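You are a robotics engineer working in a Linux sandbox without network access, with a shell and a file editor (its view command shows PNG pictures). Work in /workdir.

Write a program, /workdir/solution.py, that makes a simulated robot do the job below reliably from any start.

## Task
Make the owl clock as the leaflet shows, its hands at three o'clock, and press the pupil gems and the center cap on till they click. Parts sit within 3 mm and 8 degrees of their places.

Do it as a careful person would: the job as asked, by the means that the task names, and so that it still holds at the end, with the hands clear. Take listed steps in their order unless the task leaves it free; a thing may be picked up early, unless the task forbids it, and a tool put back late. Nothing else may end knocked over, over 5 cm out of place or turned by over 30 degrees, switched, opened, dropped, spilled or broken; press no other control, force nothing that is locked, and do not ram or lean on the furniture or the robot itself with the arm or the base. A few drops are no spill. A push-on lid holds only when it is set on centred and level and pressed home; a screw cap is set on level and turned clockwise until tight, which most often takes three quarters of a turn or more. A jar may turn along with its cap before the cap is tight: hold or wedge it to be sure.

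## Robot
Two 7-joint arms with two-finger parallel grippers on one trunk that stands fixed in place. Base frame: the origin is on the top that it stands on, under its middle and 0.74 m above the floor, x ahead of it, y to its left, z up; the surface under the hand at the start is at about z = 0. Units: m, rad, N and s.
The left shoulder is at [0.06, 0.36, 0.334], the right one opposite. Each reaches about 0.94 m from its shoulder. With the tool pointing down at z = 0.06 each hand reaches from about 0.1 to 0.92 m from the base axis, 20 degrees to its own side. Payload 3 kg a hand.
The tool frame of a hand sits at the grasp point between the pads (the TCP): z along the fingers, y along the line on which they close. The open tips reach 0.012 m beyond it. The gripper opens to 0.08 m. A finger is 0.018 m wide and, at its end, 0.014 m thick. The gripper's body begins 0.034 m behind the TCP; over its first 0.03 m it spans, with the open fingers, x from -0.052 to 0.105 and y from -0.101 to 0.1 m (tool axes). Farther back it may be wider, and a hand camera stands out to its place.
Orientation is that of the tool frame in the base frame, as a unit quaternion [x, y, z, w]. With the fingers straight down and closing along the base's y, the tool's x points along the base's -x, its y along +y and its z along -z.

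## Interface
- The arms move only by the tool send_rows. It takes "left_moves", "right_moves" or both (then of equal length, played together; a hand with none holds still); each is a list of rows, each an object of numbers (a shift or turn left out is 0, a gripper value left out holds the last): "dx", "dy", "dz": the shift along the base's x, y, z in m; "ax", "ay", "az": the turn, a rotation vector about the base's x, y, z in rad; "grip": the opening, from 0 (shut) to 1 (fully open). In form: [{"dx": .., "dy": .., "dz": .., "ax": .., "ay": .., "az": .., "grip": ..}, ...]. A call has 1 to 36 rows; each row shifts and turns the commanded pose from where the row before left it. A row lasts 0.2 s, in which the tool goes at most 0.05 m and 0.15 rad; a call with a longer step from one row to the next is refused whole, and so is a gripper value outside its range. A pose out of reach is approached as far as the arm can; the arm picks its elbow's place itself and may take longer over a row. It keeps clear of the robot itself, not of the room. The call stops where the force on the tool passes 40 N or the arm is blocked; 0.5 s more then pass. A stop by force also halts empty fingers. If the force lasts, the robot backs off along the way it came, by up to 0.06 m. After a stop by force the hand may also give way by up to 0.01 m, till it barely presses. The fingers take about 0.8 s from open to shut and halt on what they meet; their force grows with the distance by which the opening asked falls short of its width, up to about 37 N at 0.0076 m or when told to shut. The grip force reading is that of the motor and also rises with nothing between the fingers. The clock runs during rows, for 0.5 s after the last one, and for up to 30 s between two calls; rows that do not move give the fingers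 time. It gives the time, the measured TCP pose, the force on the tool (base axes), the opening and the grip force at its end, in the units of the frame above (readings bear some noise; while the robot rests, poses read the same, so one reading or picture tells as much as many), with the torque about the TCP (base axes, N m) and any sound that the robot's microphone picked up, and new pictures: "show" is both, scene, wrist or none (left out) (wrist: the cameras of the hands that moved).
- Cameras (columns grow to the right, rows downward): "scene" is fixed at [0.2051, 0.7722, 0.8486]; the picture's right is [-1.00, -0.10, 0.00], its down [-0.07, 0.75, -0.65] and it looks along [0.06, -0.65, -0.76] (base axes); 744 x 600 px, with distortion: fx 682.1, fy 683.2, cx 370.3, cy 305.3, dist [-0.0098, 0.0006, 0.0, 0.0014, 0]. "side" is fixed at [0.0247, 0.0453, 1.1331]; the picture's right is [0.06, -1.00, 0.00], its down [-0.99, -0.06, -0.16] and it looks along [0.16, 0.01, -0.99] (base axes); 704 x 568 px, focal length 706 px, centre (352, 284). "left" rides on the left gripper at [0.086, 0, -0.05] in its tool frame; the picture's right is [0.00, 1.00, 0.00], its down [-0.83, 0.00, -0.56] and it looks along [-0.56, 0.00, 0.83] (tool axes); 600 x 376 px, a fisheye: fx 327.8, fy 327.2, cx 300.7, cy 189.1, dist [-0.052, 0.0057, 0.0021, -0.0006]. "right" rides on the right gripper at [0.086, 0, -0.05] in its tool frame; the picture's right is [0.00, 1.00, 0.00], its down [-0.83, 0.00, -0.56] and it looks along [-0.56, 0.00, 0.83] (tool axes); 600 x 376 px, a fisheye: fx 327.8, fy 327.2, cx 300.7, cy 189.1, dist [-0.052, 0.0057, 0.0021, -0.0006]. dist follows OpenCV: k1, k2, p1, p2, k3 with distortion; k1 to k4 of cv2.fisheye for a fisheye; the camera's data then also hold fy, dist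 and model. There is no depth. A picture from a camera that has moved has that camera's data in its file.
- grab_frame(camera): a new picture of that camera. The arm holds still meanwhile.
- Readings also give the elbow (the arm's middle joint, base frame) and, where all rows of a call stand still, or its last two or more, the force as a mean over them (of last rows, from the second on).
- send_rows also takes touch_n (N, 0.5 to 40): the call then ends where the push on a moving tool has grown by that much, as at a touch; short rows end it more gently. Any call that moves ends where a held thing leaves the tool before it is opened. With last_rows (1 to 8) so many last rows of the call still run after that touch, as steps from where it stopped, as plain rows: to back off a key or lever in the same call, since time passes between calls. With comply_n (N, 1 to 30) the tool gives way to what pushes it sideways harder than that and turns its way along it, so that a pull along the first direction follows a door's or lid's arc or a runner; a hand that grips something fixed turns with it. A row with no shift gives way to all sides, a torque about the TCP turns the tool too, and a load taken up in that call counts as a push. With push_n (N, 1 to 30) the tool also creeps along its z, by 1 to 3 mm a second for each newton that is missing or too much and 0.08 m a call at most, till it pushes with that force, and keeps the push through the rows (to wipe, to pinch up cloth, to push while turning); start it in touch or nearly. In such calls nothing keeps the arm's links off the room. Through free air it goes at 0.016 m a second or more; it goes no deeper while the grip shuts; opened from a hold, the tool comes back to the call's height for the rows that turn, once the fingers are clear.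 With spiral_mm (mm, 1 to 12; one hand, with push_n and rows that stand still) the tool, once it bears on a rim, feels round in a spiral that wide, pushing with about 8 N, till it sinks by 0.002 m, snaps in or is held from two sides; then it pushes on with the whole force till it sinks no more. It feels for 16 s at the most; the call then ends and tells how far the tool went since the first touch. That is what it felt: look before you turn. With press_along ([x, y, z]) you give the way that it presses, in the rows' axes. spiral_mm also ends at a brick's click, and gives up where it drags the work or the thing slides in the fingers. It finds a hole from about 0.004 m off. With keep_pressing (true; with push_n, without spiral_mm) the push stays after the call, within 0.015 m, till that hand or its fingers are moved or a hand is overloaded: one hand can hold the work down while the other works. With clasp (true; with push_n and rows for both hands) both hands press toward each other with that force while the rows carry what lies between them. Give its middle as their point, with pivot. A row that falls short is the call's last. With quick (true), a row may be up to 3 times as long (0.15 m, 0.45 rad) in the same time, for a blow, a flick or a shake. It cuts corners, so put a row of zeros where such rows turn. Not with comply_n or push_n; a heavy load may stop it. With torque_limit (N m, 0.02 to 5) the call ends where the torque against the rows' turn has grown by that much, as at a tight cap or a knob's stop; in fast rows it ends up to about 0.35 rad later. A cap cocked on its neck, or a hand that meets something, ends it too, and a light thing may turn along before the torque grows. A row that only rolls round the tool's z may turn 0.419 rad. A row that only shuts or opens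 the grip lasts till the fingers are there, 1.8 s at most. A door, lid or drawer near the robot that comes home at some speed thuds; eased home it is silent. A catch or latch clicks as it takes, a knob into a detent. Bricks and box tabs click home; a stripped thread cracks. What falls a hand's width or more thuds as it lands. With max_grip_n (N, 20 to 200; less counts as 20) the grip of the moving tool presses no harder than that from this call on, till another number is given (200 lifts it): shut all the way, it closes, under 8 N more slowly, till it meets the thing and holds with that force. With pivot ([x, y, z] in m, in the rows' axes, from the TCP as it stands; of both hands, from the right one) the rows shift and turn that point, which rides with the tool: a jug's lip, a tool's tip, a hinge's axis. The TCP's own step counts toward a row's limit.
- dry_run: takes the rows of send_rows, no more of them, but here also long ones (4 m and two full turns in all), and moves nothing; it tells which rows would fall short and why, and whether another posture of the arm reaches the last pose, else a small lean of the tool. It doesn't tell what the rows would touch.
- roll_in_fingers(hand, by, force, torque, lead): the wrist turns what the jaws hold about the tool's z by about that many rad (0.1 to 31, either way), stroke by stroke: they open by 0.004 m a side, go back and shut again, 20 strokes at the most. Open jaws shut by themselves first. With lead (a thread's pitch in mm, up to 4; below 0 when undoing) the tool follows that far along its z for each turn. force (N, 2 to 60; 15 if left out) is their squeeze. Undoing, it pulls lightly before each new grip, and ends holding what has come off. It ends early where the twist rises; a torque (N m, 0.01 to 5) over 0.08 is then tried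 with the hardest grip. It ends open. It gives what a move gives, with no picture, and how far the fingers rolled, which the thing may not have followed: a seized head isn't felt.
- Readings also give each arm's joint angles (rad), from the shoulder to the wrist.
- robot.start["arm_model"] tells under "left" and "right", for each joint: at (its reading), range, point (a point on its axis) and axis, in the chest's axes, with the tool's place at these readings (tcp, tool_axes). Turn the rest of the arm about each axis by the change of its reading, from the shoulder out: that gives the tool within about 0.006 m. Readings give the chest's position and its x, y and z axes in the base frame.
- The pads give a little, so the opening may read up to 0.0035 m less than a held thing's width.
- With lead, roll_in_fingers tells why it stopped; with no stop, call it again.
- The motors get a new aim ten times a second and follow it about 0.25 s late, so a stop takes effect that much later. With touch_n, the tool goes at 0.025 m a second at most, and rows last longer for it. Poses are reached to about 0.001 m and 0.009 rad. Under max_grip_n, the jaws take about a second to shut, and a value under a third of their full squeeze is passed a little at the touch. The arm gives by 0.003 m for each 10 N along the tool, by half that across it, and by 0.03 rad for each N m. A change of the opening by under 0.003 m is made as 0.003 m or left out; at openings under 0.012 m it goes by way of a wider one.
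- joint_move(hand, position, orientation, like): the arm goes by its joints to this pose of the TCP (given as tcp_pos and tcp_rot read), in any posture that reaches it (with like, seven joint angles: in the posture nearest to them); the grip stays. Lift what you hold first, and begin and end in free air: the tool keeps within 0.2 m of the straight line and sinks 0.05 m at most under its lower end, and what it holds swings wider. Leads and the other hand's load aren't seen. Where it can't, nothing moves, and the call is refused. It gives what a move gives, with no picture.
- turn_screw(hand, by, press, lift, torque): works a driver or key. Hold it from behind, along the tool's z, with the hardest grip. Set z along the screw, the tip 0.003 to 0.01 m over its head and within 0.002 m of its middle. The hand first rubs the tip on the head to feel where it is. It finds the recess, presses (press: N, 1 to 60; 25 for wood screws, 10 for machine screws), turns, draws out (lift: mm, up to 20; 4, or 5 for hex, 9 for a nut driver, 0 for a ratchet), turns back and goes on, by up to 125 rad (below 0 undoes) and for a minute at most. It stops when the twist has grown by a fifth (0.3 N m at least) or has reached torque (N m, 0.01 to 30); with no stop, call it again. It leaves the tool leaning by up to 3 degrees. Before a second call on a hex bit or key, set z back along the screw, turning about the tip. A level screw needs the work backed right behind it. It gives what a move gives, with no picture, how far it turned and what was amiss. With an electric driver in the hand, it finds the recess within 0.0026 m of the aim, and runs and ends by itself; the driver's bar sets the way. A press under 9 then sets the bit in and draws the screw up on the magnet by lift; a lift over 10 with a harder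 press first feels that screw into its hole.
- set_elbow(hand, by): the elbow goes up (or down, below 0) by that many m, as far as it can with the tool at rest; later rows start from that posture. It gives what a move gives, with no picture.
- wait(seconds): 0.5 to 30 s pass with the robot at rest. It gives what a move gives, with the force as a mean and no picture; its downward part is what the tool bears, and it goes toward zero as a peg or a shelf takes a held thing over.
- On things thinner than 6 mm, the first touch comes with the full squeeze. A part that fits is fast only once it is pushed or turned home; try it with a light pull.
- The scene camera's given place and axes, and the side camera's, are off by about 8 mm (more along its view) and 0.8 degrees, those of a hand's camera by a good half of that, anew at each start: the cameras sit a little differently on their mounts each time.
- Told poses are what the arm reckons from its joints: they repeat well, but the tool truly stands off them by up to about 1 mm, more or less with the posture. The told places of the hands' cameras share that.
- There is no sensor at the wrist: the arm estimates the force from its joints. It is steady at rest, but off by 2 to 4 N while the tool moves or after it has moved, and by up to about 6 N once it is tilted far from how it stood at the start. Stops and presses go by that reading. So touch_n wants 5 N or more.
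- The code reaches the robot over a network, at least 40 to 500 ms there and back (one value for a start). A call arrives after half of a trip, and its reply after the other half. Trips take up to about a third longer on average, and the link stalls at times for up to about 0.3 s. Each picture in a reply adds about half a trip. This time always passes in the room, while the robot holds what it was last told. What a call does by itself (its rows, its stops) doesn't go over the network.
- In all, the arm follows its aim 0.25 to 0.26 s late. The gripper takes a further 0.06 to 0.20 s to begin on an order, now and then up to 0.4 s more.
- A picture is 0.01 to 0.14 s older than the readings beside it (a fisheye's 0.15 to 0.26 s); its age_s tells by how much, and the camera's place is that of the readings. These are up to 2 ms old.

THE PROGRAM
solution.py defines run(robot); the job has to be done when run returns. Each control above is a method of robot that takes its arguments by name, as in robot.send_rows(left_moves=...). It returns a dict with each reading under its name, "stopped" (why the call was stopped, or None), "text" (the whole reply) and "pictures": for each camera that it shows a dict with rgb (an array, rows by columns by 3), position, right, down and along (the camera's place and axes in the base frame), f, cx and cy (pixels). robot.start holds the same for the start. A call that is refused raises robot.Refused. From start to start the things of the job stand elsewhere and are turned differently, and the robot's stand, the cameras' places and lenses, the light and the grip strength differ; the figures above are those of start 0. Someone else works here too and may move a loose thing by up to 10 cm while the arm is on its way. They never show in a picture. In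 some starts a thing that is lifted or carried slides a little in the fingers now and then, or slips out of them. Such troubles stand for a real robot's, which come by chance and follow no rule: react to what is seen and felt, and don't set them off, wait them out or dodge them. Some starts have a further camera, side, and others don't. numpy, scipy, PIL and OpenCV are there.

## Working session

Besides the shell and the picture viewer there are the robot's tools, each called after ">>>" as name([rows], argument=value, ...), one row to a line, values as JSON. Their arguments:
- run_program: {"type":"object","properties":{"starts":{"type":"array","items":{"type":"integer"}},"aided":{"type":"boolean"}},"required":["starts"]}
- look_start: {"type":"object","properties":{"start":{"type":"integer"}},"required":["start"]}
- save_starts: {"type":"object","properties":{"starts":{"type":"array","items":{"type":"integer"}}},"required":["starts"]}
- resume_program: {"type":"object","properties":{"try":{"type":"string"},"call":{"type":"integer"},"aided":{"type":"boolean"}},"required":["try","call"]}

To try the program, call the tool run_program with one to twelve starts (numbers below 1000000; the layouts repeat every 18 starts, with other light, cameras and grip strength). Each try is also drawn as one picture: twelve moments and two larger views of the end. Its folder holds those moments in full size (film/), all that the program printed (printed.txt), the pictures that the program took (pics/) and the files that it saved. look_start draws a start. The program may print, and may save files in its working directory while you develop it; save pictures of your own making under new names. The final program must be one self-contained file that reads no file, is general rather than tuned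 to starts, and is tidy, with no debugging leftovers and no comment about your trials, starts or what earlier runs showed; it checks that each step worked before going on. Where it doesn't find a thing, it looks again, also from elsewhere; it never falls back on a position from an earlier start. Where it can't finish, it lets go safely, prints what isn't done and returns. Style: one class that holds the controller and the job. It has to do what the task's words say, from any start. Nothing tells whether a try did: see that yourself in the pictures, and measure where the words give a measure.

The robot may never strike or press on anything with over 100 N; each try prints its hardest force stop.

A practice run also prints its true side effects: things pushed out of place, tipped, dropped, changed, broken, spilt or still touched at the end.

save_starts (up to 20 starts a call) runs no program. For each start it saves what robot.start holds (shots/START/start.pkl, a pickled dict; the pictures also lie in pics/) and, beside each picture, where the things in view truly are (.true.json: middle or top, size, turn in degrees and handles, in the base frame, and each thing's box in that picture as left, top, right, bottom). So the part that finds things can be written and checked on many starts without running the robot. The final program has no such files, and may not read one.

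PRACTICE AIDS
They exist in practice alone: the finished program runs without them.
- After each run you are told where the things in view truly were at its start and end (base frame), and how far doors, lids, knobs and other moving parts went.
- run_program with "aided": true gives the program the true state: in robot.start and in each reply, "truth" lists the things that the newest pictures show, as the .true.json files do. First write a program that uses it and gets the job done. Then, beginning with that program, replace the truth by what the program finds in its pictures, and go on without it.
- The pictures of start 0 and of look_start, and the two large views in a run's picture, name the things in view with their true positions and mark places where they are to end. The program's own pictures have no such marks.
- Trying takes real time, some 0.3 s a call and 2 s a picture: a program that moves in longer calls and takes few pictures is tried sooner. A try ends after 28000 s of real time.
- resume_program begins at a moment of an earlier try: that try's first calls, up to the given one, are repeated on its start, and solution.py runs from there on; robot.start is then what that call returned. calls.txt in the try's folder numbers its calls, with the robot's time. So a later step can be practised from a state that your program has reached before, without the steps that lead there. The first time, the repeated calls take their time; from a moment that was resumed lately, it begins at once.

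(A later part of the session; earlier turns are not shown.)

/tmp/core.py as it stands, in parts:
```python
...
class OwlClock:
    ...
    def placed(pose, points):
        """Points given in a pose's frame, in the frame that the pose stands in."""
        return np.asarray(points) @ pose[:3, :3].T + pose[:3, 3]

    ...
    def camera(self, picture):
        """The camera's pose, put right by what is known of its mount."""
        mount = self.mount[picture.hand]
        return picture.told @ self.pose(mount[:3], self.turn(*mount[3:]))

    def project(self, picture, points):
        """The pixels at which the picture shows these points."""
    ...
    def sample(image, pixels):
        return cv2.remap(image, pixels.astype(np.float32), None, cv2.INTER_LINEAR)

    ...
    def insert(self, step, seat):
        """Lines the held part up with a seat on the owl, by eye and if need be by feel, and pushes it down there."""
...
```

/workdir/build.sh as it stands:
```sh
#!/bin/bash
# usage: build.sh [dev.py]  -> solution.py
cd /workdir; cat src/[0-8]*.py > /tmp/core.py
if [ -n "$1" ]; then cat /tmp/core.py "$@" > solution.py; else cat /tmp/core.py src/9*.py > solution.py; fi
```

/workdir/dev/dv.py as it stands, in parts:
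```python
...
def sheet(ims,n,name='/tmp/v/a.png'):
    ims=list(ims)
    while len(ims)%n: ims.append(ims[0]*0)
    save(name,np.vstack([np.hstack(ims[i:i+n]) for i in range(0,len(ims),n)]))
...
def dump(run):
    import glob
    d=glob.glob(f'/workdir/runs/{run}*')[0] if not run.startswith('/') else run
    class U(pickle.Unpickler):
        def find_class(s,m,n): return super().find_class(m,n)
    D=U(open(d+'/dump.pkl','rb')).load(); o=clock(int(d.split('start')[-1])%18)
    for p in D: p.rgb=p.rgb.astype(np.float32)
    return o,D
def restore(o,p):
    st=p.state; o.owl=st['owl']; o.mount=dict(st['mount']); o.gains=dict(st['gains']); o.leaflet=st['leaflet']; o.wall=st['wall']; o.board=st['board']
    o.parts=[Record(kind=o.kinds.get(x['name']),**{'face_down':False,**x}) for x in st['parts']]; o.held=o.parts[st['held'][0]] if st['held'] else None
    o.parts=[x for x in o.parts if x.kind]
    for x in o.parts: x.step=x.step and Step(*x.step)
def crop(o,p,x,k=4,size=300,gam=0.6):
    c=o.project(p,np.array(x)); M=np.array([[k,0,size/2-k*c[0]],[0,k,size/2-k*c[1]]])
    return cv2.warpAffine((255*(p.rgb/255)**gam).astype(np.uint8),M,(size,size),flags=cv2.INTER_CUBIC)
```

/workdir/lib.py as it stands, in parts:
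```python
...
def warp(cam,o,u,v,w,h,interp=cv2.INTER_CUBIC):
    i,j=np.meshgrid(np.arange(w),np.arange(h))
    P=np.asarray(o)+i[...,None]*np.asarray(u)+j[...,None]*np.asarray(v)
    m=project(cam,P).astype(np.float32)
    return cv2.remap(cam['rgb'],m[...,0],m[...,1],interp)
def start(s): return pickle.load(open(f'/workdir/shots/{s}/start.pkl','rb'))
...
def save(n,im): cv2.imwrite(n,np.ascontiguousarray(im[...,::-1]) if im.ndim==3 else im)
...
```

>>> run_program(starts=[153,154,155,157,158,160,161,162,163,181])

```text
start 153: the program ran to its end; ended at 903 s after 685 calls; force stops 0; side effects: none; picture: runs/048_start153/film.png
truly, at the start (base frame, m): owl clock body middle [0.325, 0.08, 0.036], turned -90.0 degrees; owl wing middle [0.424, 0.394, 0.014], turned -29.0 degrees; yellow eye disc middle [0.394, -0.074, 0.014], turned 6.0 degrees; owl foot middle [0.262, 0.204, 0.014], turned 14.0 degrees; owl wing middle [0.417, -0.181, 0.014], turned -6.0 degrees; teal eye disc middle [0.39, 0.217, 0.014], turned -166.0 degrees; owl foot middle [0.137, 0.205, 0.005], turned 138.0 degrees; owl beak middle [0.319, -0.071, 0.014], turned -70.0 degrees; hour hand middle [0.164, -0.053, 0.014], turned 105.0 degrees; minute hand middle [0.077, -0.094, 0.005], turned 40.0 degrees; pupil gem middle [0.31, 0.225, 0.016], turned -90.0 degrees; pupil gem middle [0.303, 0.304, 0.016], turned 38.0 degrees; center cap middle [0.32, -0.125, 0.016], turned -90.0 degrees; owl clock leaflet middle [0.6, 0.077, 0.133], turned -91.0 degrees
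truly, at the end (base frame, m): owl clock body middle [0.334, 0.071, 0.036], turned -91.0 degrees; owl wing middle [0.311, 0.148, 0.039], turned -93.0 degrees; yellow eye disc middle [0.409, 0.105, 0.039], turned -26.0 degrees; owl foot middle [0.223, 0.104, 0.039], turned -91.0 degrees; owl wing middle [0.308, -0.004, 0.039], turned -89.0 degrees; teal eye disc middle [0.408, 0.037, 0.039], turned 89.0 degrees; owl foot middle [0.222, 0.044, 0.039], turned -91.0 degrees; owl beak middle [0.37, 0.071, 0.039], turned 89.0 degrees; hour hand middle [0.299, 0.062, 0.04], turned -180.0 degrees; minute hand middle [0.317, 0.072, 0.049], turned -90.0 degrees; pupil gem middle [0.409, 0.104, 0.05], turned -161.0 degrees; pupil gem middle [0.407, 0.036, 0.05], turned -66.0 degrees; center cap middle [0.299, 0.072, 0.061], turned -29.0 degrees
The owl clock is made.

start 154: the program ran to its end; ended at 878 s after 691 calls; force stops 0; side effects: none; picture: runs/048_start154/film.png
truly, at the start (base frame, m): owl clock body middle [0.325, -0.02, 0.036], turned -90.0 degrees; owl wing middle [0.387, 0.273, 0.014], turned -132.0 degrees; yellow eye disc middle [0.441, -0.219, 0.014], turned -166.0 degrees; owl foot middle [0.115, 0.147, 0.005], turned -76.0 degrees; owl wing middle [0.38, -0.31, 0.014], turned 116.0 degrees; teal eye disc middle [0.422, 0.136, 0.014], turned -128.0 degrees; owl foot middle [0.23, 0.254, 0.014], turned 167.0 degrees; owl beak middle [0.319, -0.17, 0.014], turned -70.0 degrees; hour hand middle [0.061, -0.168, 0.005], turned 103.0 degrees; minute hand middle [0.272, -0.229, 0.014], turned -150.0 degrees; pupil gem middle [0.31, 0.125, 0.016], turned -90.0 degrees; pupil gem middle [0.281, 0.165, 0.016], turned 28.0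 degrees; center cap middle [0.34, -0.219, 0.016], turned -94.0 degrees; owl clock leaflet middle [0.595, -0.02, 0.133], turned -90.0 degrees; beige project board middle [0.325, -0.02, 0.005], turned -90.0 degrees
truly, at the end (base frame, m): owl clock body middle [0.323, -0.022, 0.036], turned -89.0 degrees; owl wing middle [0.297, 0.054, 0.039], turned -91.0 degrees; yellow eye disc middle [0.397, 0.013, 0.039], turned -147.0 degrees; owl foot middle [0.211, 0.007, 0.039], turned -89.0 degrees; owl wing middle [0.3, -0.097, 0.039], turned -87.0 degrees; teal eye disc middle [0.399, -0.054, 0.039], turned 151.0 degrees; owl foot middle [0.213, -0.053, 0.039], turned -89.0 degrees; owl beak middle [0.36, -0.02, 0.039], turned -89.0 degrees; hour hand middle [0.289, -0.032, 0.04], turned -180.0 degrees; minute hand middle [0.307, -0.022, 0.049], turned -89.0 degrees; pupil gem middle [0.397, 0.014, 0.05], turned -158.0 degrees; pupil gem middle [0.398, -0.054, 0.05], turned -39.0 degrees; center cap middle [0.289, -0.022, 0.061], turned -43.0 degrees
The owl clock is made.

start 155: the program ran to its end; ended at 778 s after 563 calls; force stops 0; side effects: none; picture: runs/048_start155/film.png
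truly, at the start (base frame, m): owl clock body middle [0.325, -0.02, 0.036], turned -90.0 degrees; owl wing middle [0.294, 0.278, 0.014], turned 23.0 degrees; yellow eye disc middle [0.4, -0.195, 0.014], turned -90.0 degrees; owl foot middle [0.074, 0.162, 0.005], turned -37.0 degrees; owl wing middle [0.36, -0.325, 0.014], turned 68.0 degrees; teal eye disc middle [0.403, 0.125, 0.014], turned -87.0 degrees; owl foot middle [0.257, 0.186, 0.014], turned -146.0 degrees; owl beak middle [0.46, -0.188, 0.014], turned -92.0 degrees; hour hand middle [0.219, -0.15, 0.014], turned -177.0 degrees; minute hand middle [0.189, -0.25, 0.014], turned -43.0 degrees; pupil gem middle [0.31, 0.125, 0.016], turned -90.0 degrees; pupil gem middle [0.31, 0.18, 0.016], turned -90.0 degrees; center cap middle [0.328, -0.192, 0.016], turned -141.0 degrees; owl clock leaflet middle [0.595, -0.02, 0.133], turned -90.0 degrees; beige project board middle [0.325, -0.02, 0.005], turned -90.0 degrees
truly, at the end (base frame, m): owl clock body middle [0.325, -0.02, 0.036], turned -90.0 degrees; owl wing middle [0.301, 0.055, 0.039], turned -92.0 degrees; yellow eye disc middle [0.4, 0.015, 0.039], turned -84.0 degrees; owl foot middle [0.214, -0.049, 0.039], turned -90.0 degrees; owl wing middle [0.301, -0.095, 0.039], turned -88.0 degrees; teal eye disc middle [0.4, -0.053, 0.039], turned 164.0 degrees; owl foot middle [0.214, 0.01, 0.039], turned -90.0 degrees; owl beak middle [0.362, -0.02, 0.039], turned -90.0 degrees; hour hand middle [0.291, -0.03, 0.04], turned 180.0 degrees; minute hand middle [0.308, -0.019, 0.049], turned -89.0 degrees; pupil gem middle [0.4, 0.014, 0.05], turned -157.0 degrees; pupil gem middle [0.4, -0.054, 0.05], turned -161.0 degrees; center cap middle [0.291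, -0.02, 0.061], turned -67.0 degrees
The owl clock is made.

start 157: the program ran to its end; ended at 831 s after 638 calls; force stops 0; side effects: none; picture: runs/048_start157/film.png
truly, at the start (base frame, m): owl clock body middle [0.325, -0.02, 0.036], turned -90.0 degrees; owl wing middle [0.405, 0.322, 0.012], turned 169.0 degrees; yellow eye disc middle [0.436, -0.155, 0.014], turned 89.0 degrees; owl foot middle [0.146, 0.015, 0.005], turned 173.0 degrees; owl wing middle [0.432, -0.308, 0.014], turned -34.0 degrees; teal eye disc middle [0.316, 0.174, 0.014], turned -131.0 degrees; owl foot middle [0.179, 0.229, 0.014], turned 36.0 degrees; owl beak middle [0.319, -0.17, 0.014], turned -70.0 degrees; hour hand middle [0.15, -0.074, 0.009], turned 98.0 degrees; minute hand middle [0.252, -0.168, 0.014], turned 146.0 degrees; pupil gem middle [0.288, 0.112, 0.016], turned 140.0 degrees; pupil gem middle [0.303, 0.27, 0.016], turned 109.0 degrees; center cap middle [0.32, -0.225, 0.016], turned -90.0 degrees; owl clock leaflet middle [0.595, -0.02, 0.133], turned -90.0 degrees; beige project board middle [0.325, -0.02, 0.005], turned -90.0 degrees
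truly, at the end (base frame, m): owl clock body middle [0.324, -0.021, 0.036], turned -91.0 degrees; owl wing middle [0.301, 0.055, 0.039], turned -93.0 degrees; yellow eye disc middle [0.399, 0.012, 0.039], turned 110.0 degrees; owl foot middle [0.213, 0.012, 0.039], turned -91.0 degrees; owl wing middle [0.298, -0.096, 0.039], turned -89.0 degrees; teal eye disc middle [0.397, -0.057, 0.039], turned 126.0 degrees; owl foot middle [0.212, -0.049, 0.039], turned -91.0 degrees; owl beak middle [0.36, -0.022, 0.039], turned -91.0 degrees; hour hand middle [0.289, -0.03, 0.04], turned 179.0 degrees; minute hand middle [0.307, -0.021, 0.049], turned -92.0 degrees; pupil gem middle [0.399, 0.012, 0.05], turned 70.0 degrees; pupil gem middle [0.397, -0.056, 0.05], turned -168.0 degrees; center cap middle [0.289, -0.02, 0.061], turned -18.0 degrees
The owl clock is made.

start 158: the program ran to its end; ended at 867 s after 706 calls; force stops 0; side effects: none; picture: runs/048_start158/film.png
truly, at the start (base frame, m): owl clock body middle [0.325, 0.08, 0.036], turned -90.0 degrees; owl wing middle [0.418, 0.35, 0.014], turned -46.0 degrees; yellow eye disc middle [0.394, -0.128, 0.014], turned -59.0 degrees; owl foot middle [0.157, 0.069, 0.01], turned 102.0 degrees; owl wing middle [0.311, -0.249, 0.014], turned 151.0 degrees; teal eye disc middle [0.44, 0.226, 0.014], turned 10.0 degrees; owl foot middle [0.156, 0.206, 0.01], turned -77.0 degrees; owl beak middle [0.319, -0.071, 0.014], turned -70.0 degrees; hour hand middle [0.257, -0.056, 0.014], turned -104.0 degrees; minute hand middle [0.104, -0.054, 0.005], turned 65.0 degrees; pupil gem middle [0.287, 0.217, 0.016], turned 31.0 degrees; pupil gem middle [0.31, 0.28, 0.016], turned -90.0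 degrees; center cap middle [0.32, -0.125, 0.016], turned -90.0 degrees; owl clock leaflet middle [0.595, 0.08, 0.133], turned -90.0 degrees; beige project board middle [0.325, 0.08, 0.005], turned -90.0 degrees
truly, at the end (base frame, m): owl clock body middle [0.332, 0.074, 0.036], turned -91.0 degrees; owl wing middle [0.308, 0.151, 0.039], turned -93.0 degrees; yellow eye disc middle [0.406, 0.107, 0.039], turned -15.0 degrees; owl foot middle [0.221, 0.107, 0.039], turned -91.0 degrees; owl wing middle [0.305, 0.0, 0.039], turned -89.0 degrees; teal eye disc middle [0.405, 0.039, 0.039], turned -53.0 degrees; owl foot middle [0.22, 0.048, 0.039], turned -90.0 degrees; owl beak middle [0.368, 0.074, 0.039], turned -91.0 degrees; hour hand middle [0.296, 0.065, 0.04], turned 179.0 degrees; minute hand middle [0.315, 0.076, 0.049], turned -91.0 degrees; pupil gem middle [0.407, 0.107, 0.05], turned -38.0 degrees; pupil gem middle [0.405, 0.039, 0.05], turned -24.0 degrees; center cap middle [0.297, 0.076, 0.061], turned -27.0 degrees
The owl clock is made.

start 160: the program ran to its end; ended at 849 s after 646 calls; force stops 0; side effects: none; picture: runs/048_start160/film.png
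truly, at the start (base frame, m): owl clock body middle [0.325, -0.07, 0.036], turned -90.0 degrees; owl wing middle [0.315, 0.242, 0.014], turned -119.0 degrees; yellow eye disc middle [0.4, -0.245, 0.014], turned -90.0 degrees; owl foot middle [0.253, 0.096, 0.014], turned -118.0 degrees; owl wing middle [0.416, -0.326, 0.014], turned -85.0 degrees; teal eye disc middle [0.383, 0.134, 0.014], turned -12.0 degrees; owl foot middle [0.182, 0.235, 0.014], turned -5.0 degrees; owl beak middle [0.343, -0.216, 0.014], turned -93.0 degrees; hour hand middle [0.264, -0.213, 0.014], turned 0.0 degrees; minute hand middle [0.21, -0.322, 0.014], turned -48.0 degrees; pupil gem middle [0.31, 0.075, 0.016], turned -90.0 degrees; pupil gem middle [0.295, 0.113, 0.016], turned 1.0 degrees; center cap middle [0.32, -0.275, 0.016], turned -90.0 degrees; owl clock leaflet middle [0.595, -0.07, 0.133], turned -90.0 degrees; beige project board middle [0.325, -0.07, 0.005], turned -90.0 degrees
truly, at the end (base frame, m): owl clock body middle [0.326, -0.067, 0.036], turned -89.0 degrees; owl wing middle [0.3, 0.008, 0.039], turned -91.0 degrees; yellow eye disc middle [0.4, -0.031, 0.039], turned -13.0 degrees; owl foot middle [0.215, -0.039, 0.039], turned -89.0 degrees; owl wing middle [0.303, -0.142, 0.039], turned -87.0 degrees; teal eye disc middle [0.401, -0.099, 0.039], turned -37.0 degrees; owl foot middle [0.216, -0.098, 0.039], turned -88.0 degrees; owl beak middle [0.363, -0.066, 0.039], turned -89.0 degrees; hour hand middle [0.292, -0.078, 0.04], turned -179.0 degrees; minute hand middle [0.309, -0.067, 0.049], turned -89.0 degrees; pupil gem middle [0.4, -0.031, 0.05], turned -36.0 degrees; pupil gem middle [0.401, -0.099, 0.05], turned -89.0 degrees; center cap middle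 [0.292, -0.067, 0.061], turned 154.0 degrees
The owl clock is made.

start 161: the program ran to its end; ended at 1217 s after 677 calls; force stops 0; side effects: none; picture: runs/048_start161/film.png
truly, at the start (base frame, m): owl clock body middle [0.325, 0.08, 0.036], turned -90.0 degrees; owl wing middle [0.359, 0.411, 0.013], turned 13.0 degrees; yellow eye disc middle [0.431, -0.114, 0.014], turned -14.0 degrees; owl foot middle [0.082, 0.186, 0.005], turned 98.0 degrees; owl wing middle [0.384, -0.218, 0.014], turned -62.0 degrees; teal eye disc middle [0.4, 0.255, 0.014], turned -90.0 degrees; owl foot middle [0.251, 0.33, 0.014], turned -52.0 degrees; owl beak middle [0.319, -0.071, 0.014], turned -70.0 degrees; hour hand middle [0.229, -0.076, 0.014], turned -21.0 degrees; minute hand middle [0.279, -0.269, 0.006], turned 170.0 degrees; pupil gem middle [0.31, 0.225, 0.016], turned -90.0 degrees; pupil gem middle [0.31, 0.28, 0.016], turned -90.0 degrees; center cap middle [0.32, -0.125, 0.016], turned -90.0 degrees; owl clock leaflet middle [0.595, 0.08, 0.133], turned -90.0 degrees; beige project board middle [0.325, 0.08, 0.005], turned -90.0 degrees
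truly, at the end (base frame, m): owl clock body middle [0.324, 0.079, 0.036], turned -90.0 degrees; owl wing middle [0.3, 0.155, 0.039], turned -92.0 degrees; yellow eye disc middle [0.399, 0.113, 0.039], turned -45.0 degrees; owl foot middle [0.213, 0.111, 0.039], turned -91.0 degrees; owl wing middle [0.3, 0.004, 0.039], turned -88.0 degrees; teal eye disc middle [0.398, 0.045, 0.039], turned 118.0 degrees; owl foot middle [0.213, 0.05, 0.039], turned -90.0 degrees; owl beak middle [0.361, 0.08, 0.039], turned -91.0 degrees; hour hand middle [0.29, 0.069, 0.04], turned 180.0 degrees; minute hand middle [0.307, 0.08, 0.049], turned -91.0 degrees; pupil gem middle [0.399, 0.113, 0.05], turned -136.0 degrees; pupil gem middle [0.398, 0.045, 0.05], turned -7.0 degrees; center cap middle [0.29, 0.08, 0.061], turned -44.0 degrees
The owl clock is made.

start 162: the program ran to its end; ended at 792 s after 601 calls; force stops 0; side effects: none; picture: runs/048_start162/film.png
truly, at the start (base frame, m): owl clock body middle [0.325, 0.08, 0.036], turned -90.0 degrees; owl wing middle [0.368, 0.422, 0.01], turned 105.0 degrees; yellow eye disc middle [0.408, -0.059, 0.014], turned -165.0 degrees; owl foot middle [0.124, -0.021, 0.005], turned 88.0 degrees; owl wing middle [0.456, -0.223, 0.014], turned -15.0 degrees; teal eye disc middle [0.428, 0.293, 0.014], turned -19.0 degrees; owl foot middle [0.132, 0.124, 0.005], turned 154.0 degrees; owl beak middle [0.319, -0.071, 0.014], turned -70.0 degrees; hour hand middle [0.199, -0.051, 0.014], turned -7.0 degrees; minute hand middle [0.223, -0.159, 0.014], turned 8.0 degrees; pupil gem middle [0.31, 0.225, 0.016], turned -90.0 degrees; pupil gem middle [0.289, 0.262, 0.016], turned -166.0 degrees; center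 cap middle [0.372, -0.124, 0.016], turned 48.0 degrees; owl clock leaflet middle [0.595, 0.08, 0.133], turned -90.0 degrees
truly, at the end (base frame, m): owl clock body middle [0.326, 0.079, 0.036], turned -90.0 degrees; owl wing middle [0.301, 0.155, 0.039], turned -92.0 degrees; yellow eye disc middle [0.401, 0.115, 0.039], turned 84.0 degrees; owl foot middle [0.215, 0.049, 0.039], turned -90.0 degrees; owl wing middle [0.302, 0.005, 0.039], turned -88.0 degrees; teal eye disc middle [0.401, 0.046, 0.039], turned -92.0 degrees; owl foot middle [0.215, 0.109, 0.039], turned -90.0 degrees; owl beak middle [0.363, 0.08, 0.039], turned -90.0 degrees; hour hand middle [0.292, 0.069, 0.04], turned 180.0 degrees; minute hand middle [0.309, 0.079, 0.049], turned -91.0 degrees; pupil gem middle [0.4, 0.114, 0.05], turned -178.0 degrees; pupil gem middle [0.401, 0.046, 0.05], turned -80.0 degrees; center cap middle [0.292, 0.08, 0.061], turned 90.0 degrees
The owl clock is made.

start 163: the program ran to its end; ended at 994 s after 673 calls; force stops 0; side effects: none; picture: runs/048_start163/film.png
truly, at the start (base frame, m): owl clock body middle [0.325, -0.02, 0.036], turned -90.0 degrees; owl wing middle [0.297, 0.234, 0.014], turned 104.0 degrees; yellow eye disc middle [0.4, -0.195, 0.014], turned -90.0 degrees; owl foot middle [0.127, 0.018, 0.005], turned 95.0 degrees; owl wing middle [0.379, -0.282, 0.014], turned -105.0 degrees; teal eye disc middle [0.4, 0.155, 0.014], turned -90.0 degrees; owl foot middle [0.188, 0.272, 0.014], turned -166.0 degrees; owl beak middle [0.319, -0.171, 0.014], turned -70.0 degrees; hour hand middle [0.153, -0.195, 0.006], turned 85.0 degrees; minute hand middle [0.254, -0.289, 0.014], turned -172.0 degrees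; pupil gem middle [0.31, 0.125, 0.016], turned -90.0 degrees; pupil gem middle [0.273, 0.148, 0.016], turned 120.0 degrees; center cap middle [0.348, -0.212, 0.016], turned -173.0 degrees; owl clock leaflet middle [0.595, -0.02, 0.133], turned -90.0 degrees; beige project board middle [0.325, -0.02, 0.005], turned -90.0 degrees
truly, at the end (base frame, m): owl clock body middle [0.326, -0.02, 0.036], turned -90.0 degrees; owl wing middle [0.301, 0.056, 0.039], turned -92.0 degrees; yellow eye disc middle [0.401, 0.014, 0.039], turned -37.0 degrees; owl foot middle [0.215, 0.009, 0.039], turned -90.0 degrees; owl wing middle [0.302, -0.096, 0.039], turned -88.0 degrees; teal eye disc middle [0.401, -0.054, 0.039], turned -83.0 degrees; owl foot middle [0.215, -0.051, 0.039], turned -90.0 degrees; owl beak middle [0.362, -0.02, 0.039], turned -90.0 degrees; hour hand middle [0.292, -0.031, 0.04], turned -180.0 degrees; minute hand middle [0.309, -0.02, 0.049], turned -89.0 degrees; pupil gem middle [0.4, 0.014, 0.05], turned -144.0 degrees; pupil gem middle [0.4, -0.054, 0.05], turned 39.0 degrees; center cap middle [0.291, -0.02, 0.061], turned -109.0 degrees
The owl clock is made.

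start 181: the program ran to its end; ended at 882 s after 643 calls; force stops 0; side effects: none; picture: runs/048_start181/film.png
truly, at the start (base frame, m): owl clock body middle [0.325, -0.02, 0.036], turned -90.0 degrees; owl wing middle [0.297, 0.234, 0.014], turned 104.0 degrees; yellow eye disc middle [0.4, -0.195, 0.014], turned -90.0 degrees; owl foot middle [0.127, 0.018, 0.005], turned 95.0 degrees; owl wing middle [0.379, -0.282, 0.014], turned -105.0 degrees; teal eye disc middle [0.4, 0.155, 0.014], turned -90.0 degrees; owl foot middle [0.188, 0.272, 0.014], turned -166.0 degrees; owl beak middle [0.319, -0.17, 0.014], turned -70.0 degrees; hour hand middle [0.153, -0.195, 0.006], turned 85.0 degrees; minute hand middle [0.254, -0.289, 0.014], turned -172.0 degrees; pupil gem middle [0.31, 0.125, 0.016], turned -90.0 degrees; pupil gem middle [0.273, 0.148, 0.016], turned 120.0 degrees; center cap middle [0.348, -0.212, 0.016], turned -173.0 degrees; owl clock leaflet middle [0.595, -0.02, 0.133], turned -90.0 degrees; beige project board middle [0.325, -0.02, 0.005], turned -90.0 degrees
truly, at the end (base frame, m): owl clock body middle [0.324, -0.018, 0.036], turned -90.0 degrees; owl wing middle [0.3, 0.058, 0.039], turned -92.0 degrees; yellow eye disc middle [0.398, 0.016, 0.039], turned -26.0 degrees; owl foot middle [0.213, 0.012, 0.039], turned -91.0 degrees; owl wing middle [0.299, -0.093, 0.039], turned -88.0 degrees; teal eye disc middle [0.398, -0.052, 0.039], turned -72.0 degrees; owl foot middle [0.212, -0.048, 0.039], turned -91.0 degrees; owl beak middle [0.36, -0.018, 0.039], turned -90.0 degrees; hour hand middle [0.289, -0.029, 0.04], turned 180.0 degrees; minute hand middle [0.306, -0.017, 0.049], turned -88.0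 degrees; pupil gem middle [0.399, 0.016, 0.05], turned -158.0 degrees; pupil gem middle [0.398, -0.052, 0.05], turned 50.0 degrees; center cap middle [0.289, -0.018, 0.061], turned -101.0 degrees
The owl clock is made.
```

```bash
cd /workdir; a=$(grep -n "DO_STEP foot" runs/048_start153/log.txt | tail -1 | cut -d: -f1); b=$(grep -n "DO_STEP beak" runs/048_start153/log.txt | tail -1 | cut -d: -f1); sed -n "$a,${b}p" runs/048_start153/log.txt | sed -e 's/  */ /g' | cut -c1-150 | grep -v "fit keep\|FELL"; grep "SEATED beak" -B1 runs/048_start153/log.txt | tail -2; ls runs/048_start153/film | tail -4
```

```text
 390 #281 DO_STEP foot -> True
 390 #281 SET_TIME -> None
 394 #285 RECOGNISE -> fit s0.98 True
 399 #288 RECOGNISE -> fit s0.98 True
 399 #288 INSPECT beak[320.5 -70.6 8.7] h20 l0 -> True
 399 #288 PLAN beak[320.5 -70.6 8.7] h20 l0 -> way(right True tot0.0 g0.0 w24 at[326. -69. 23.] z[0.0, 0.0, -1.0] yaw20)
 402 #290 send r True grip z115.5 [-0.6 -0. 0.5] [ 0. -0.1 0. ] F[ 0.2 -1.4 0.3] w33.0
 404 #293 fit pick orange [65] s0.97 n136 [0.3 0.1 0.2] [ 0. -0. 0.]
 406 #294 send r True touch=12 z47.3 [-0.1 -0.1 -0.6] [ 0. -0.1 0.1] F[ 1.2 -1.4 1.7] w33.0
 407 #296 fit pick orange [65, 66] s0.98 n297 [-0.1 0.2 0.3] [ 0. -0. 0.1]
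 409 #297 send r True touch=12 z22.7 [ 0.6 -0.1 -0. ] [ 0. -0.1 0.2] F[-1.2 -0.2 1.7] w33.0
 410 #299 fit pick orange [65, 66, 67] s0.96 n457 [-0.2 0. 0.4] [ 0. -0.1 0.1]
 410 #299 fit pick orange [67] s0.89 n154 [-0.4 0.1 0. ] [-0. -0.1 0. ]
 412 #300 send r True grip z22.8 [ 0.5 -0.1 0.1] [ 0. -0.1 0.2] F[-1.2 -0.2 1.8] w23.3
 413 #302 fit pick orange [68] s0.99 n131 [-0.6 -0.8 0. ] [ 0.1 -0.2 -0.1]
 413 #302 fit pick orange [68] s0.99 n132 [-0.2 -0. 0.2] [ 0.1 -0.1 -0. ]
 416 #304 PICK beak[320.4 -70.3 8.3] h20 l0 -> True
 416 #305 REPLY joint_move stopped (right hand): the held thing left the tool; the commanded pose is now the measured 
 418 #305 REACH way(right tot0.0 g0.0 w0 at[369. 81. 48.] z[-0.0, 0.0, -1.0] yaw0) -> False
 418 #305 PUT_ON beak -> False
 420 #307 send r True grip z114.4 [ 0. -0.1 0. ] [0. 0. 0.] F[ 1. -0.2 2.1] w34.0
 421 #308 LAY beak -> None
 424 #311 RECOGNISE -> fit s0.96 True
 429 #314 RECOGNISE -> fit s0.93 True
 429 #314 INSPECT beak[384.7 111.1 34.4] h-78 l0 -> True
 429 #314 PLAN beak[384.7 111.1 34.4] h-78 l0 -> way(right False tot1.0 g1.0 w34 at[385. 112. 49.] z[0.0, 0.0, -1.0] yaw12)
 434 #316 send r True grip z115.1 [-0.4 -0. 0.1] [ 0. -0.2 0.1] F[ 0.6 -1.1 -0.5] w44.0
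 436 #319 fit pick orange [71] s0.98 n139 [0.4 0.1 0. ] [ 0. -0. 0.1]
 438 #320 send r True touch=12 z73.4 [-0.2 -0.1 -0.3] [-0.1 -0.2 0.3] F[0. 0.3 2.6] w44.0
 439 #322 fit pick orange [71, 72] s0.97 n297 [-0.2 -0. 0.3] [ 0. -0.1 0.1]
 441 #323 send r True touch=12 z48.8 [-0.2 0.3 0.4] [ 0. -0.2 0.3] F[ 0.6 -0.2 1.6] w44.0
 442 #325 fit pick orange [71, 72, 73] s0.98 n466 [-0.2 0.1 0.4] [ 0. -0.1 0.1]
 442 #325 fit pick orange [73] s0.99 n168 [-0.2 0.1 0. ] [-0. -0.1 -0.1]
 444 #326 send r True grip z48.7 [-0.3 0.1 0.3] [ 0. -0.2 -0.3] F[ 0.2 -1.2 2.1] w34.2
 446 #328 fit pick orange [74] s0.99 n141 [-0.2 -0.3 0. ] [ 0. -0.4 -0. ]
 446 #328 fit pick orange [74] s0.99 n142 [-0.5 0. 0.5] [ 0. -0.5 -0.1]
 448 #330 PICK beak[384.7 111.3 33.9] h-78 l0 -> True
 452 #333 fit follow_hold orange [75] s0.58 n84 [ 0.6 -0.1 0.7] [-0.1 -0.9 0. ]
 452 #333 FOLLOW_HOLD pic75 -> True
 455 #336 fit follow_hold orange [76] s0.54 n76 [ 0.2 -0.1 -0.8] [-0. 0.1 0.1]
 459 #338 send r True touch=12 z35.2 [-0.1 -0.1 0.5] [-0.1 0.1 -0.2] F[ 1.2 -1.9 0.4] w34.2
 459 #339 REPLY send_rows stopped in row 5 (right hand): the force on the tool changed by as much as was asked; the 
 460 #339 send r False touch=6 z23.7 [-0.3 0.2 1. ] [-0.1 0.2 -0.2] F[ 1.8 -0.9 1.8] w34.2
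 462 #341 send r True grip z23.7 [0.1 0. 0. ] [0. 0. 0.] F[ 1.9 -0.9 1.9] w45.2
 463 #342 LAY beak -> None
 468 #346 RECOGNISE -> fit s0.98 True
 472 #349 RECOGNISE -> fit s0.99 True
 472 #349 INSPECT beak[317.9 -65. 8.8] h0 l0 -> True
 472 #349 PLAN beak[317.9 -65. 8.8] h0 l0 -> way(right True tot0.0 g0.0 w24 at[323. -65. 23.] z[0.0, 0.0, -1.0] yaw0)
 475 #351 send r True grip z114.8 [-0. 0.1 -0.2] [-0.1 -0.3 0.1] F[ 2.1 -0.7 1.2] w33.2
 477 #354 fit pick orange [79] s0.99 n139 [0.5 0.5 0.1] [-0. -0. 0.]
 480 #355 send r True touch=12 z48.2 [-0.3 0.7 0.2] [-0.1 -0.2 0.1] F[ 1.4 -1.1 1.8] w33.2
 481 #357 fit pick orange [79, 80] s0.99 n302 [-0.2 -0.2 0.2] [-0. 0. 0.1]
 483 #358 send r True touch=12 z23.5 [ 0.2 -0.3 0.6] [-0.1 -0.2 0.2] F[0.3 1. 0.9] w33.2
 484 #360 fit pick orange [79, 80, 81] s0.98 n468 [-0.1 -0.1 0.3] [-0. -0. 0.1]
 484 #360 fit pick orange [81] s0.96 n166 [-0.2 -0.1 0. ] [ 0. -0. 0.1]
 485 #361 send r True grip z23.6 [ 0.3 -0.3 0.7] [0.1 0. 0.1] F[0. 1.1 2.2] w23.3
 486 #363 fit pick orange [82] s0.98 n131 [-0.8 -0.2 -0. ] [-0. -0.2 -0.2]
 486 #363 fit pick orange [82] s0.99 n132 [-0.3 0. 0.3] [-0. -0.2 0. ]
 490 #365 PICK beak[317.8 -64.8 8.5] h0 l0 -> True
 494 #369 fit follow_hold orange [83] s0.98 n138 [ 1.1 -0.1 2.2] [ 0. 0.1 -0. ]
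 494 #369 FOLLOW_HOLD pic83 -> True
 494 #369 fit insert owl [83] s0.98 n453 [ 0.2 -0.3 -0. ] [-0.1 -0.1 -0.1]
 496 #372 fit follow_hold orange [84] s0.97 n137 [0.2 0. 0.3] [-0. -0.6 -0.1]
 496 #372 fit insert owl [83, 84] s0.97 n843 [-0.1 0.1 -0.1] [-0.1 -0.1 0. ]
 497 #373 send r True touch=12 z66.0 [ 0.4 -0.1 -0.6] [ 0.1 -0.1 -0.2] F[ 0.5 -2.5 1.1] w23.0
 498 #374 send r True touch=12 z62.0 [-0. 0.3 0.4] [ 0.1 -0.1 -0.1] F[ 0.8 -1.9 -1.2] w23.0
 500 #375 send r True touch=10 z54.5 [-0.1 -0.1 0.1] [ 0.1 -0.1 -0.2] F[ 1.3 -1.3 1.2] w23.0
 501 #376 send r True touch=10 z51.5 [-0. 0.3 2.1] [ 0.1 0. -0.1] F[ 0.4 -3. 6. ] w23.0
 501 #376 INSERT beak -> True
 503 #378 send r True grip z51.4 [-0.2 0. -0.1] [ 0.1 -0.1 -0.2] F[ 0.6 -2. 1.1] w35.0
 504 #379 PUT_ON beak -> True
 505 #381 fit seated owl [85] s0.97 n396 [-0.1 -0.1 -0. ] [-0. -0.1 -0. ]
 505 #381 fit seated orange [85] s0.88 n130 [-0.2 -0.3 0.7] [ 0.1 0. -0.1]
 505 #381 SEATED beak[363.6 80.5 34.2] h-0 l0 -> True
 505 #381 DO_STEP beak -> True
 894 #683    fit seated orange [152, 153, 154] s0.85 n262 [-0.1  0.   0. ] [-0.7 -0.   0.1]
 894 #683   SEATED beak[372.7  70.3  33.9] h-1 l0 -> True
08_559s.png
09_695s.png
10_813s.png
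11_903s.png
```

```bash
cd /workdir; rm -f /tmp/v/a.png; cat > /tmp/b.py <<'EOF'
import sys; sys.path.insert(0,'/workdir/dev')
from dv import *
o,D=dump('048_start153'); ims=[]
for k,X in [(65,(320.5,-70.6,20)),(66,(320.5,-70.6,20)),(67,(320.5,-70.6,20)),(79,(318,-65,0)),(80,(318,-65,0)),(81,(318,-65,0))]:
    p=D[k]; restore(o,p); x=np.array([X[0],X[1],14])*1e-3
    d=np.linalg.norm(o.camera(p)[:3,3]-x); ims.append(crop(o,p,x,k=d*24,size=340,gam=1.0))
sheet(ims,3)
EOF
python3 /tmp/b.py
```

```text
(no output)
```

View /tmp/v/a.png

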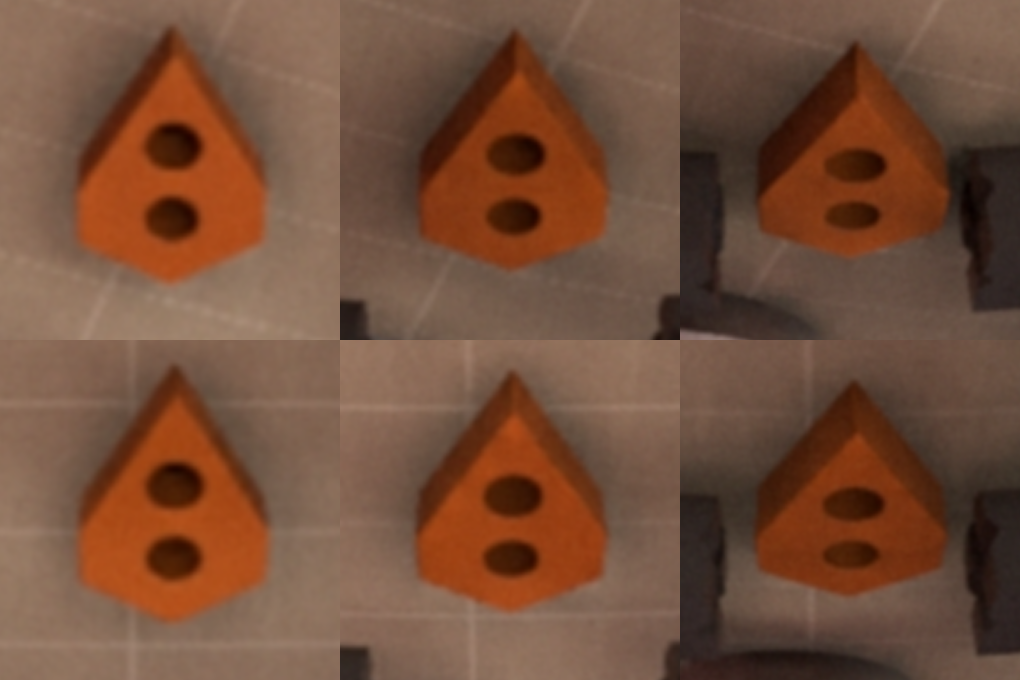

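```bash
cd /workdir; rm -f /tmp/v/a.png; cat > /tmp/b.py <<'EOF'
import sys; sys.path.insert(0,'/workdir/dev')
from dv import *
o,D=dump('048_start153'); p=D[-3]; restore(o,p)
i,j=np.mgrid[:480,:400]; P=np.dstack([(175-i*0.6)*1e-3,(120-j*0.6)*1e-3,np.full(i.shape,0.006)])
a=o.sample(p.rgb,o.project(p,o.placed(o.owl,P)))
best=None
for q in D[:12]:
    restore(o,q); y=0.077
    L=np.dstack([0.69-i/480*0.19,y+0.21-(np.mgrid[:480,:620][1]/620*0.42)[:, :1]*0+0*i,0*i]) if 0 else None
st=start(9); cam=st['pictures']['side'] if 'side' in st['pictures'] else st['pictures']['scene']
b=warp(cam,[0.69,0.077+0.21,0.265],[0,-0.42/620,0],[-0.19/480,0,-0.262/480],620,480)
save('/tmp/v/a.png',np.hstack([(255*(a/255)**0.7).astype(np.uint8),b]))
EOF
python3 /tmp/b.py
```

```text
(no output)
```

View /tmp/v/a.png

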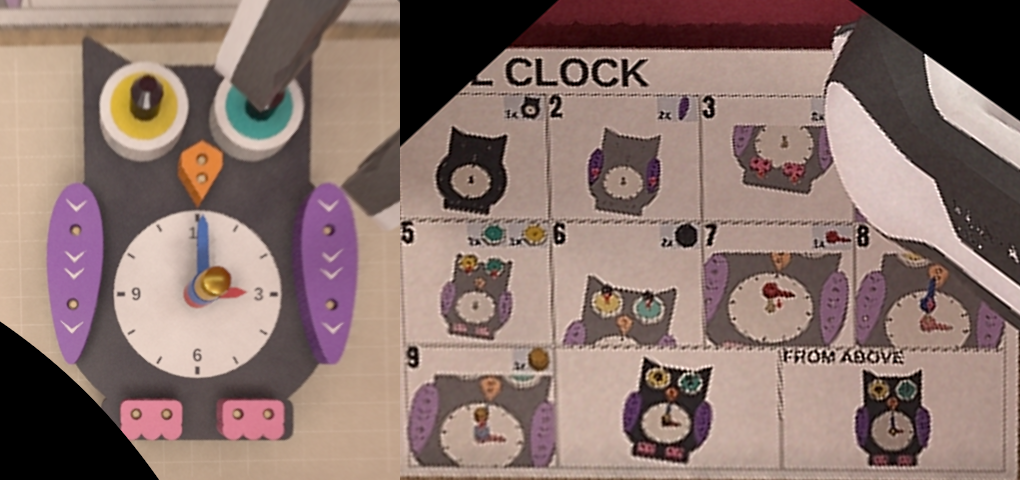

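```bash
cd /workdir; ./build.sh; rm -rf /tmp/src_049; cp -r src /tmp/src_049; python3 -c "import solution"; grep -n -i "trial\|layout\|debug\|open(\|pickle\|truth\|print(\|TODO\|earlier run" solution.py; tail -22 solution.py
```

```text
1586:        print("Not done: " + ", ".join(step.name for step in left) if left else "The owl clock is made.")
                step, part.step = part.step, None
                self.do_step(step)
            unseated = self.unseated() if bare else unseated
        done = [part.step for part in self.parts
                if part.step and abs(part.askew) < 0.12 and all(part is not other for other in unseated)]
        return [step for step in STEPS if step not in done]

    def build(self):
        """Does the leaflet's steps in their order, checks the clock and takes the hands away."""
        if self.survey():
            for step in STEPS:
                if not self.do_step(step):
                    break
                self.set_time()
        left = self.mend()
        print("Not done: " + ", ".join(step.name for step in left) if left else "The owl clock is made.")
        for hand in HANDS:
            self.park(hand)


def run(robot):
    OwlClock(robot).build()
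```

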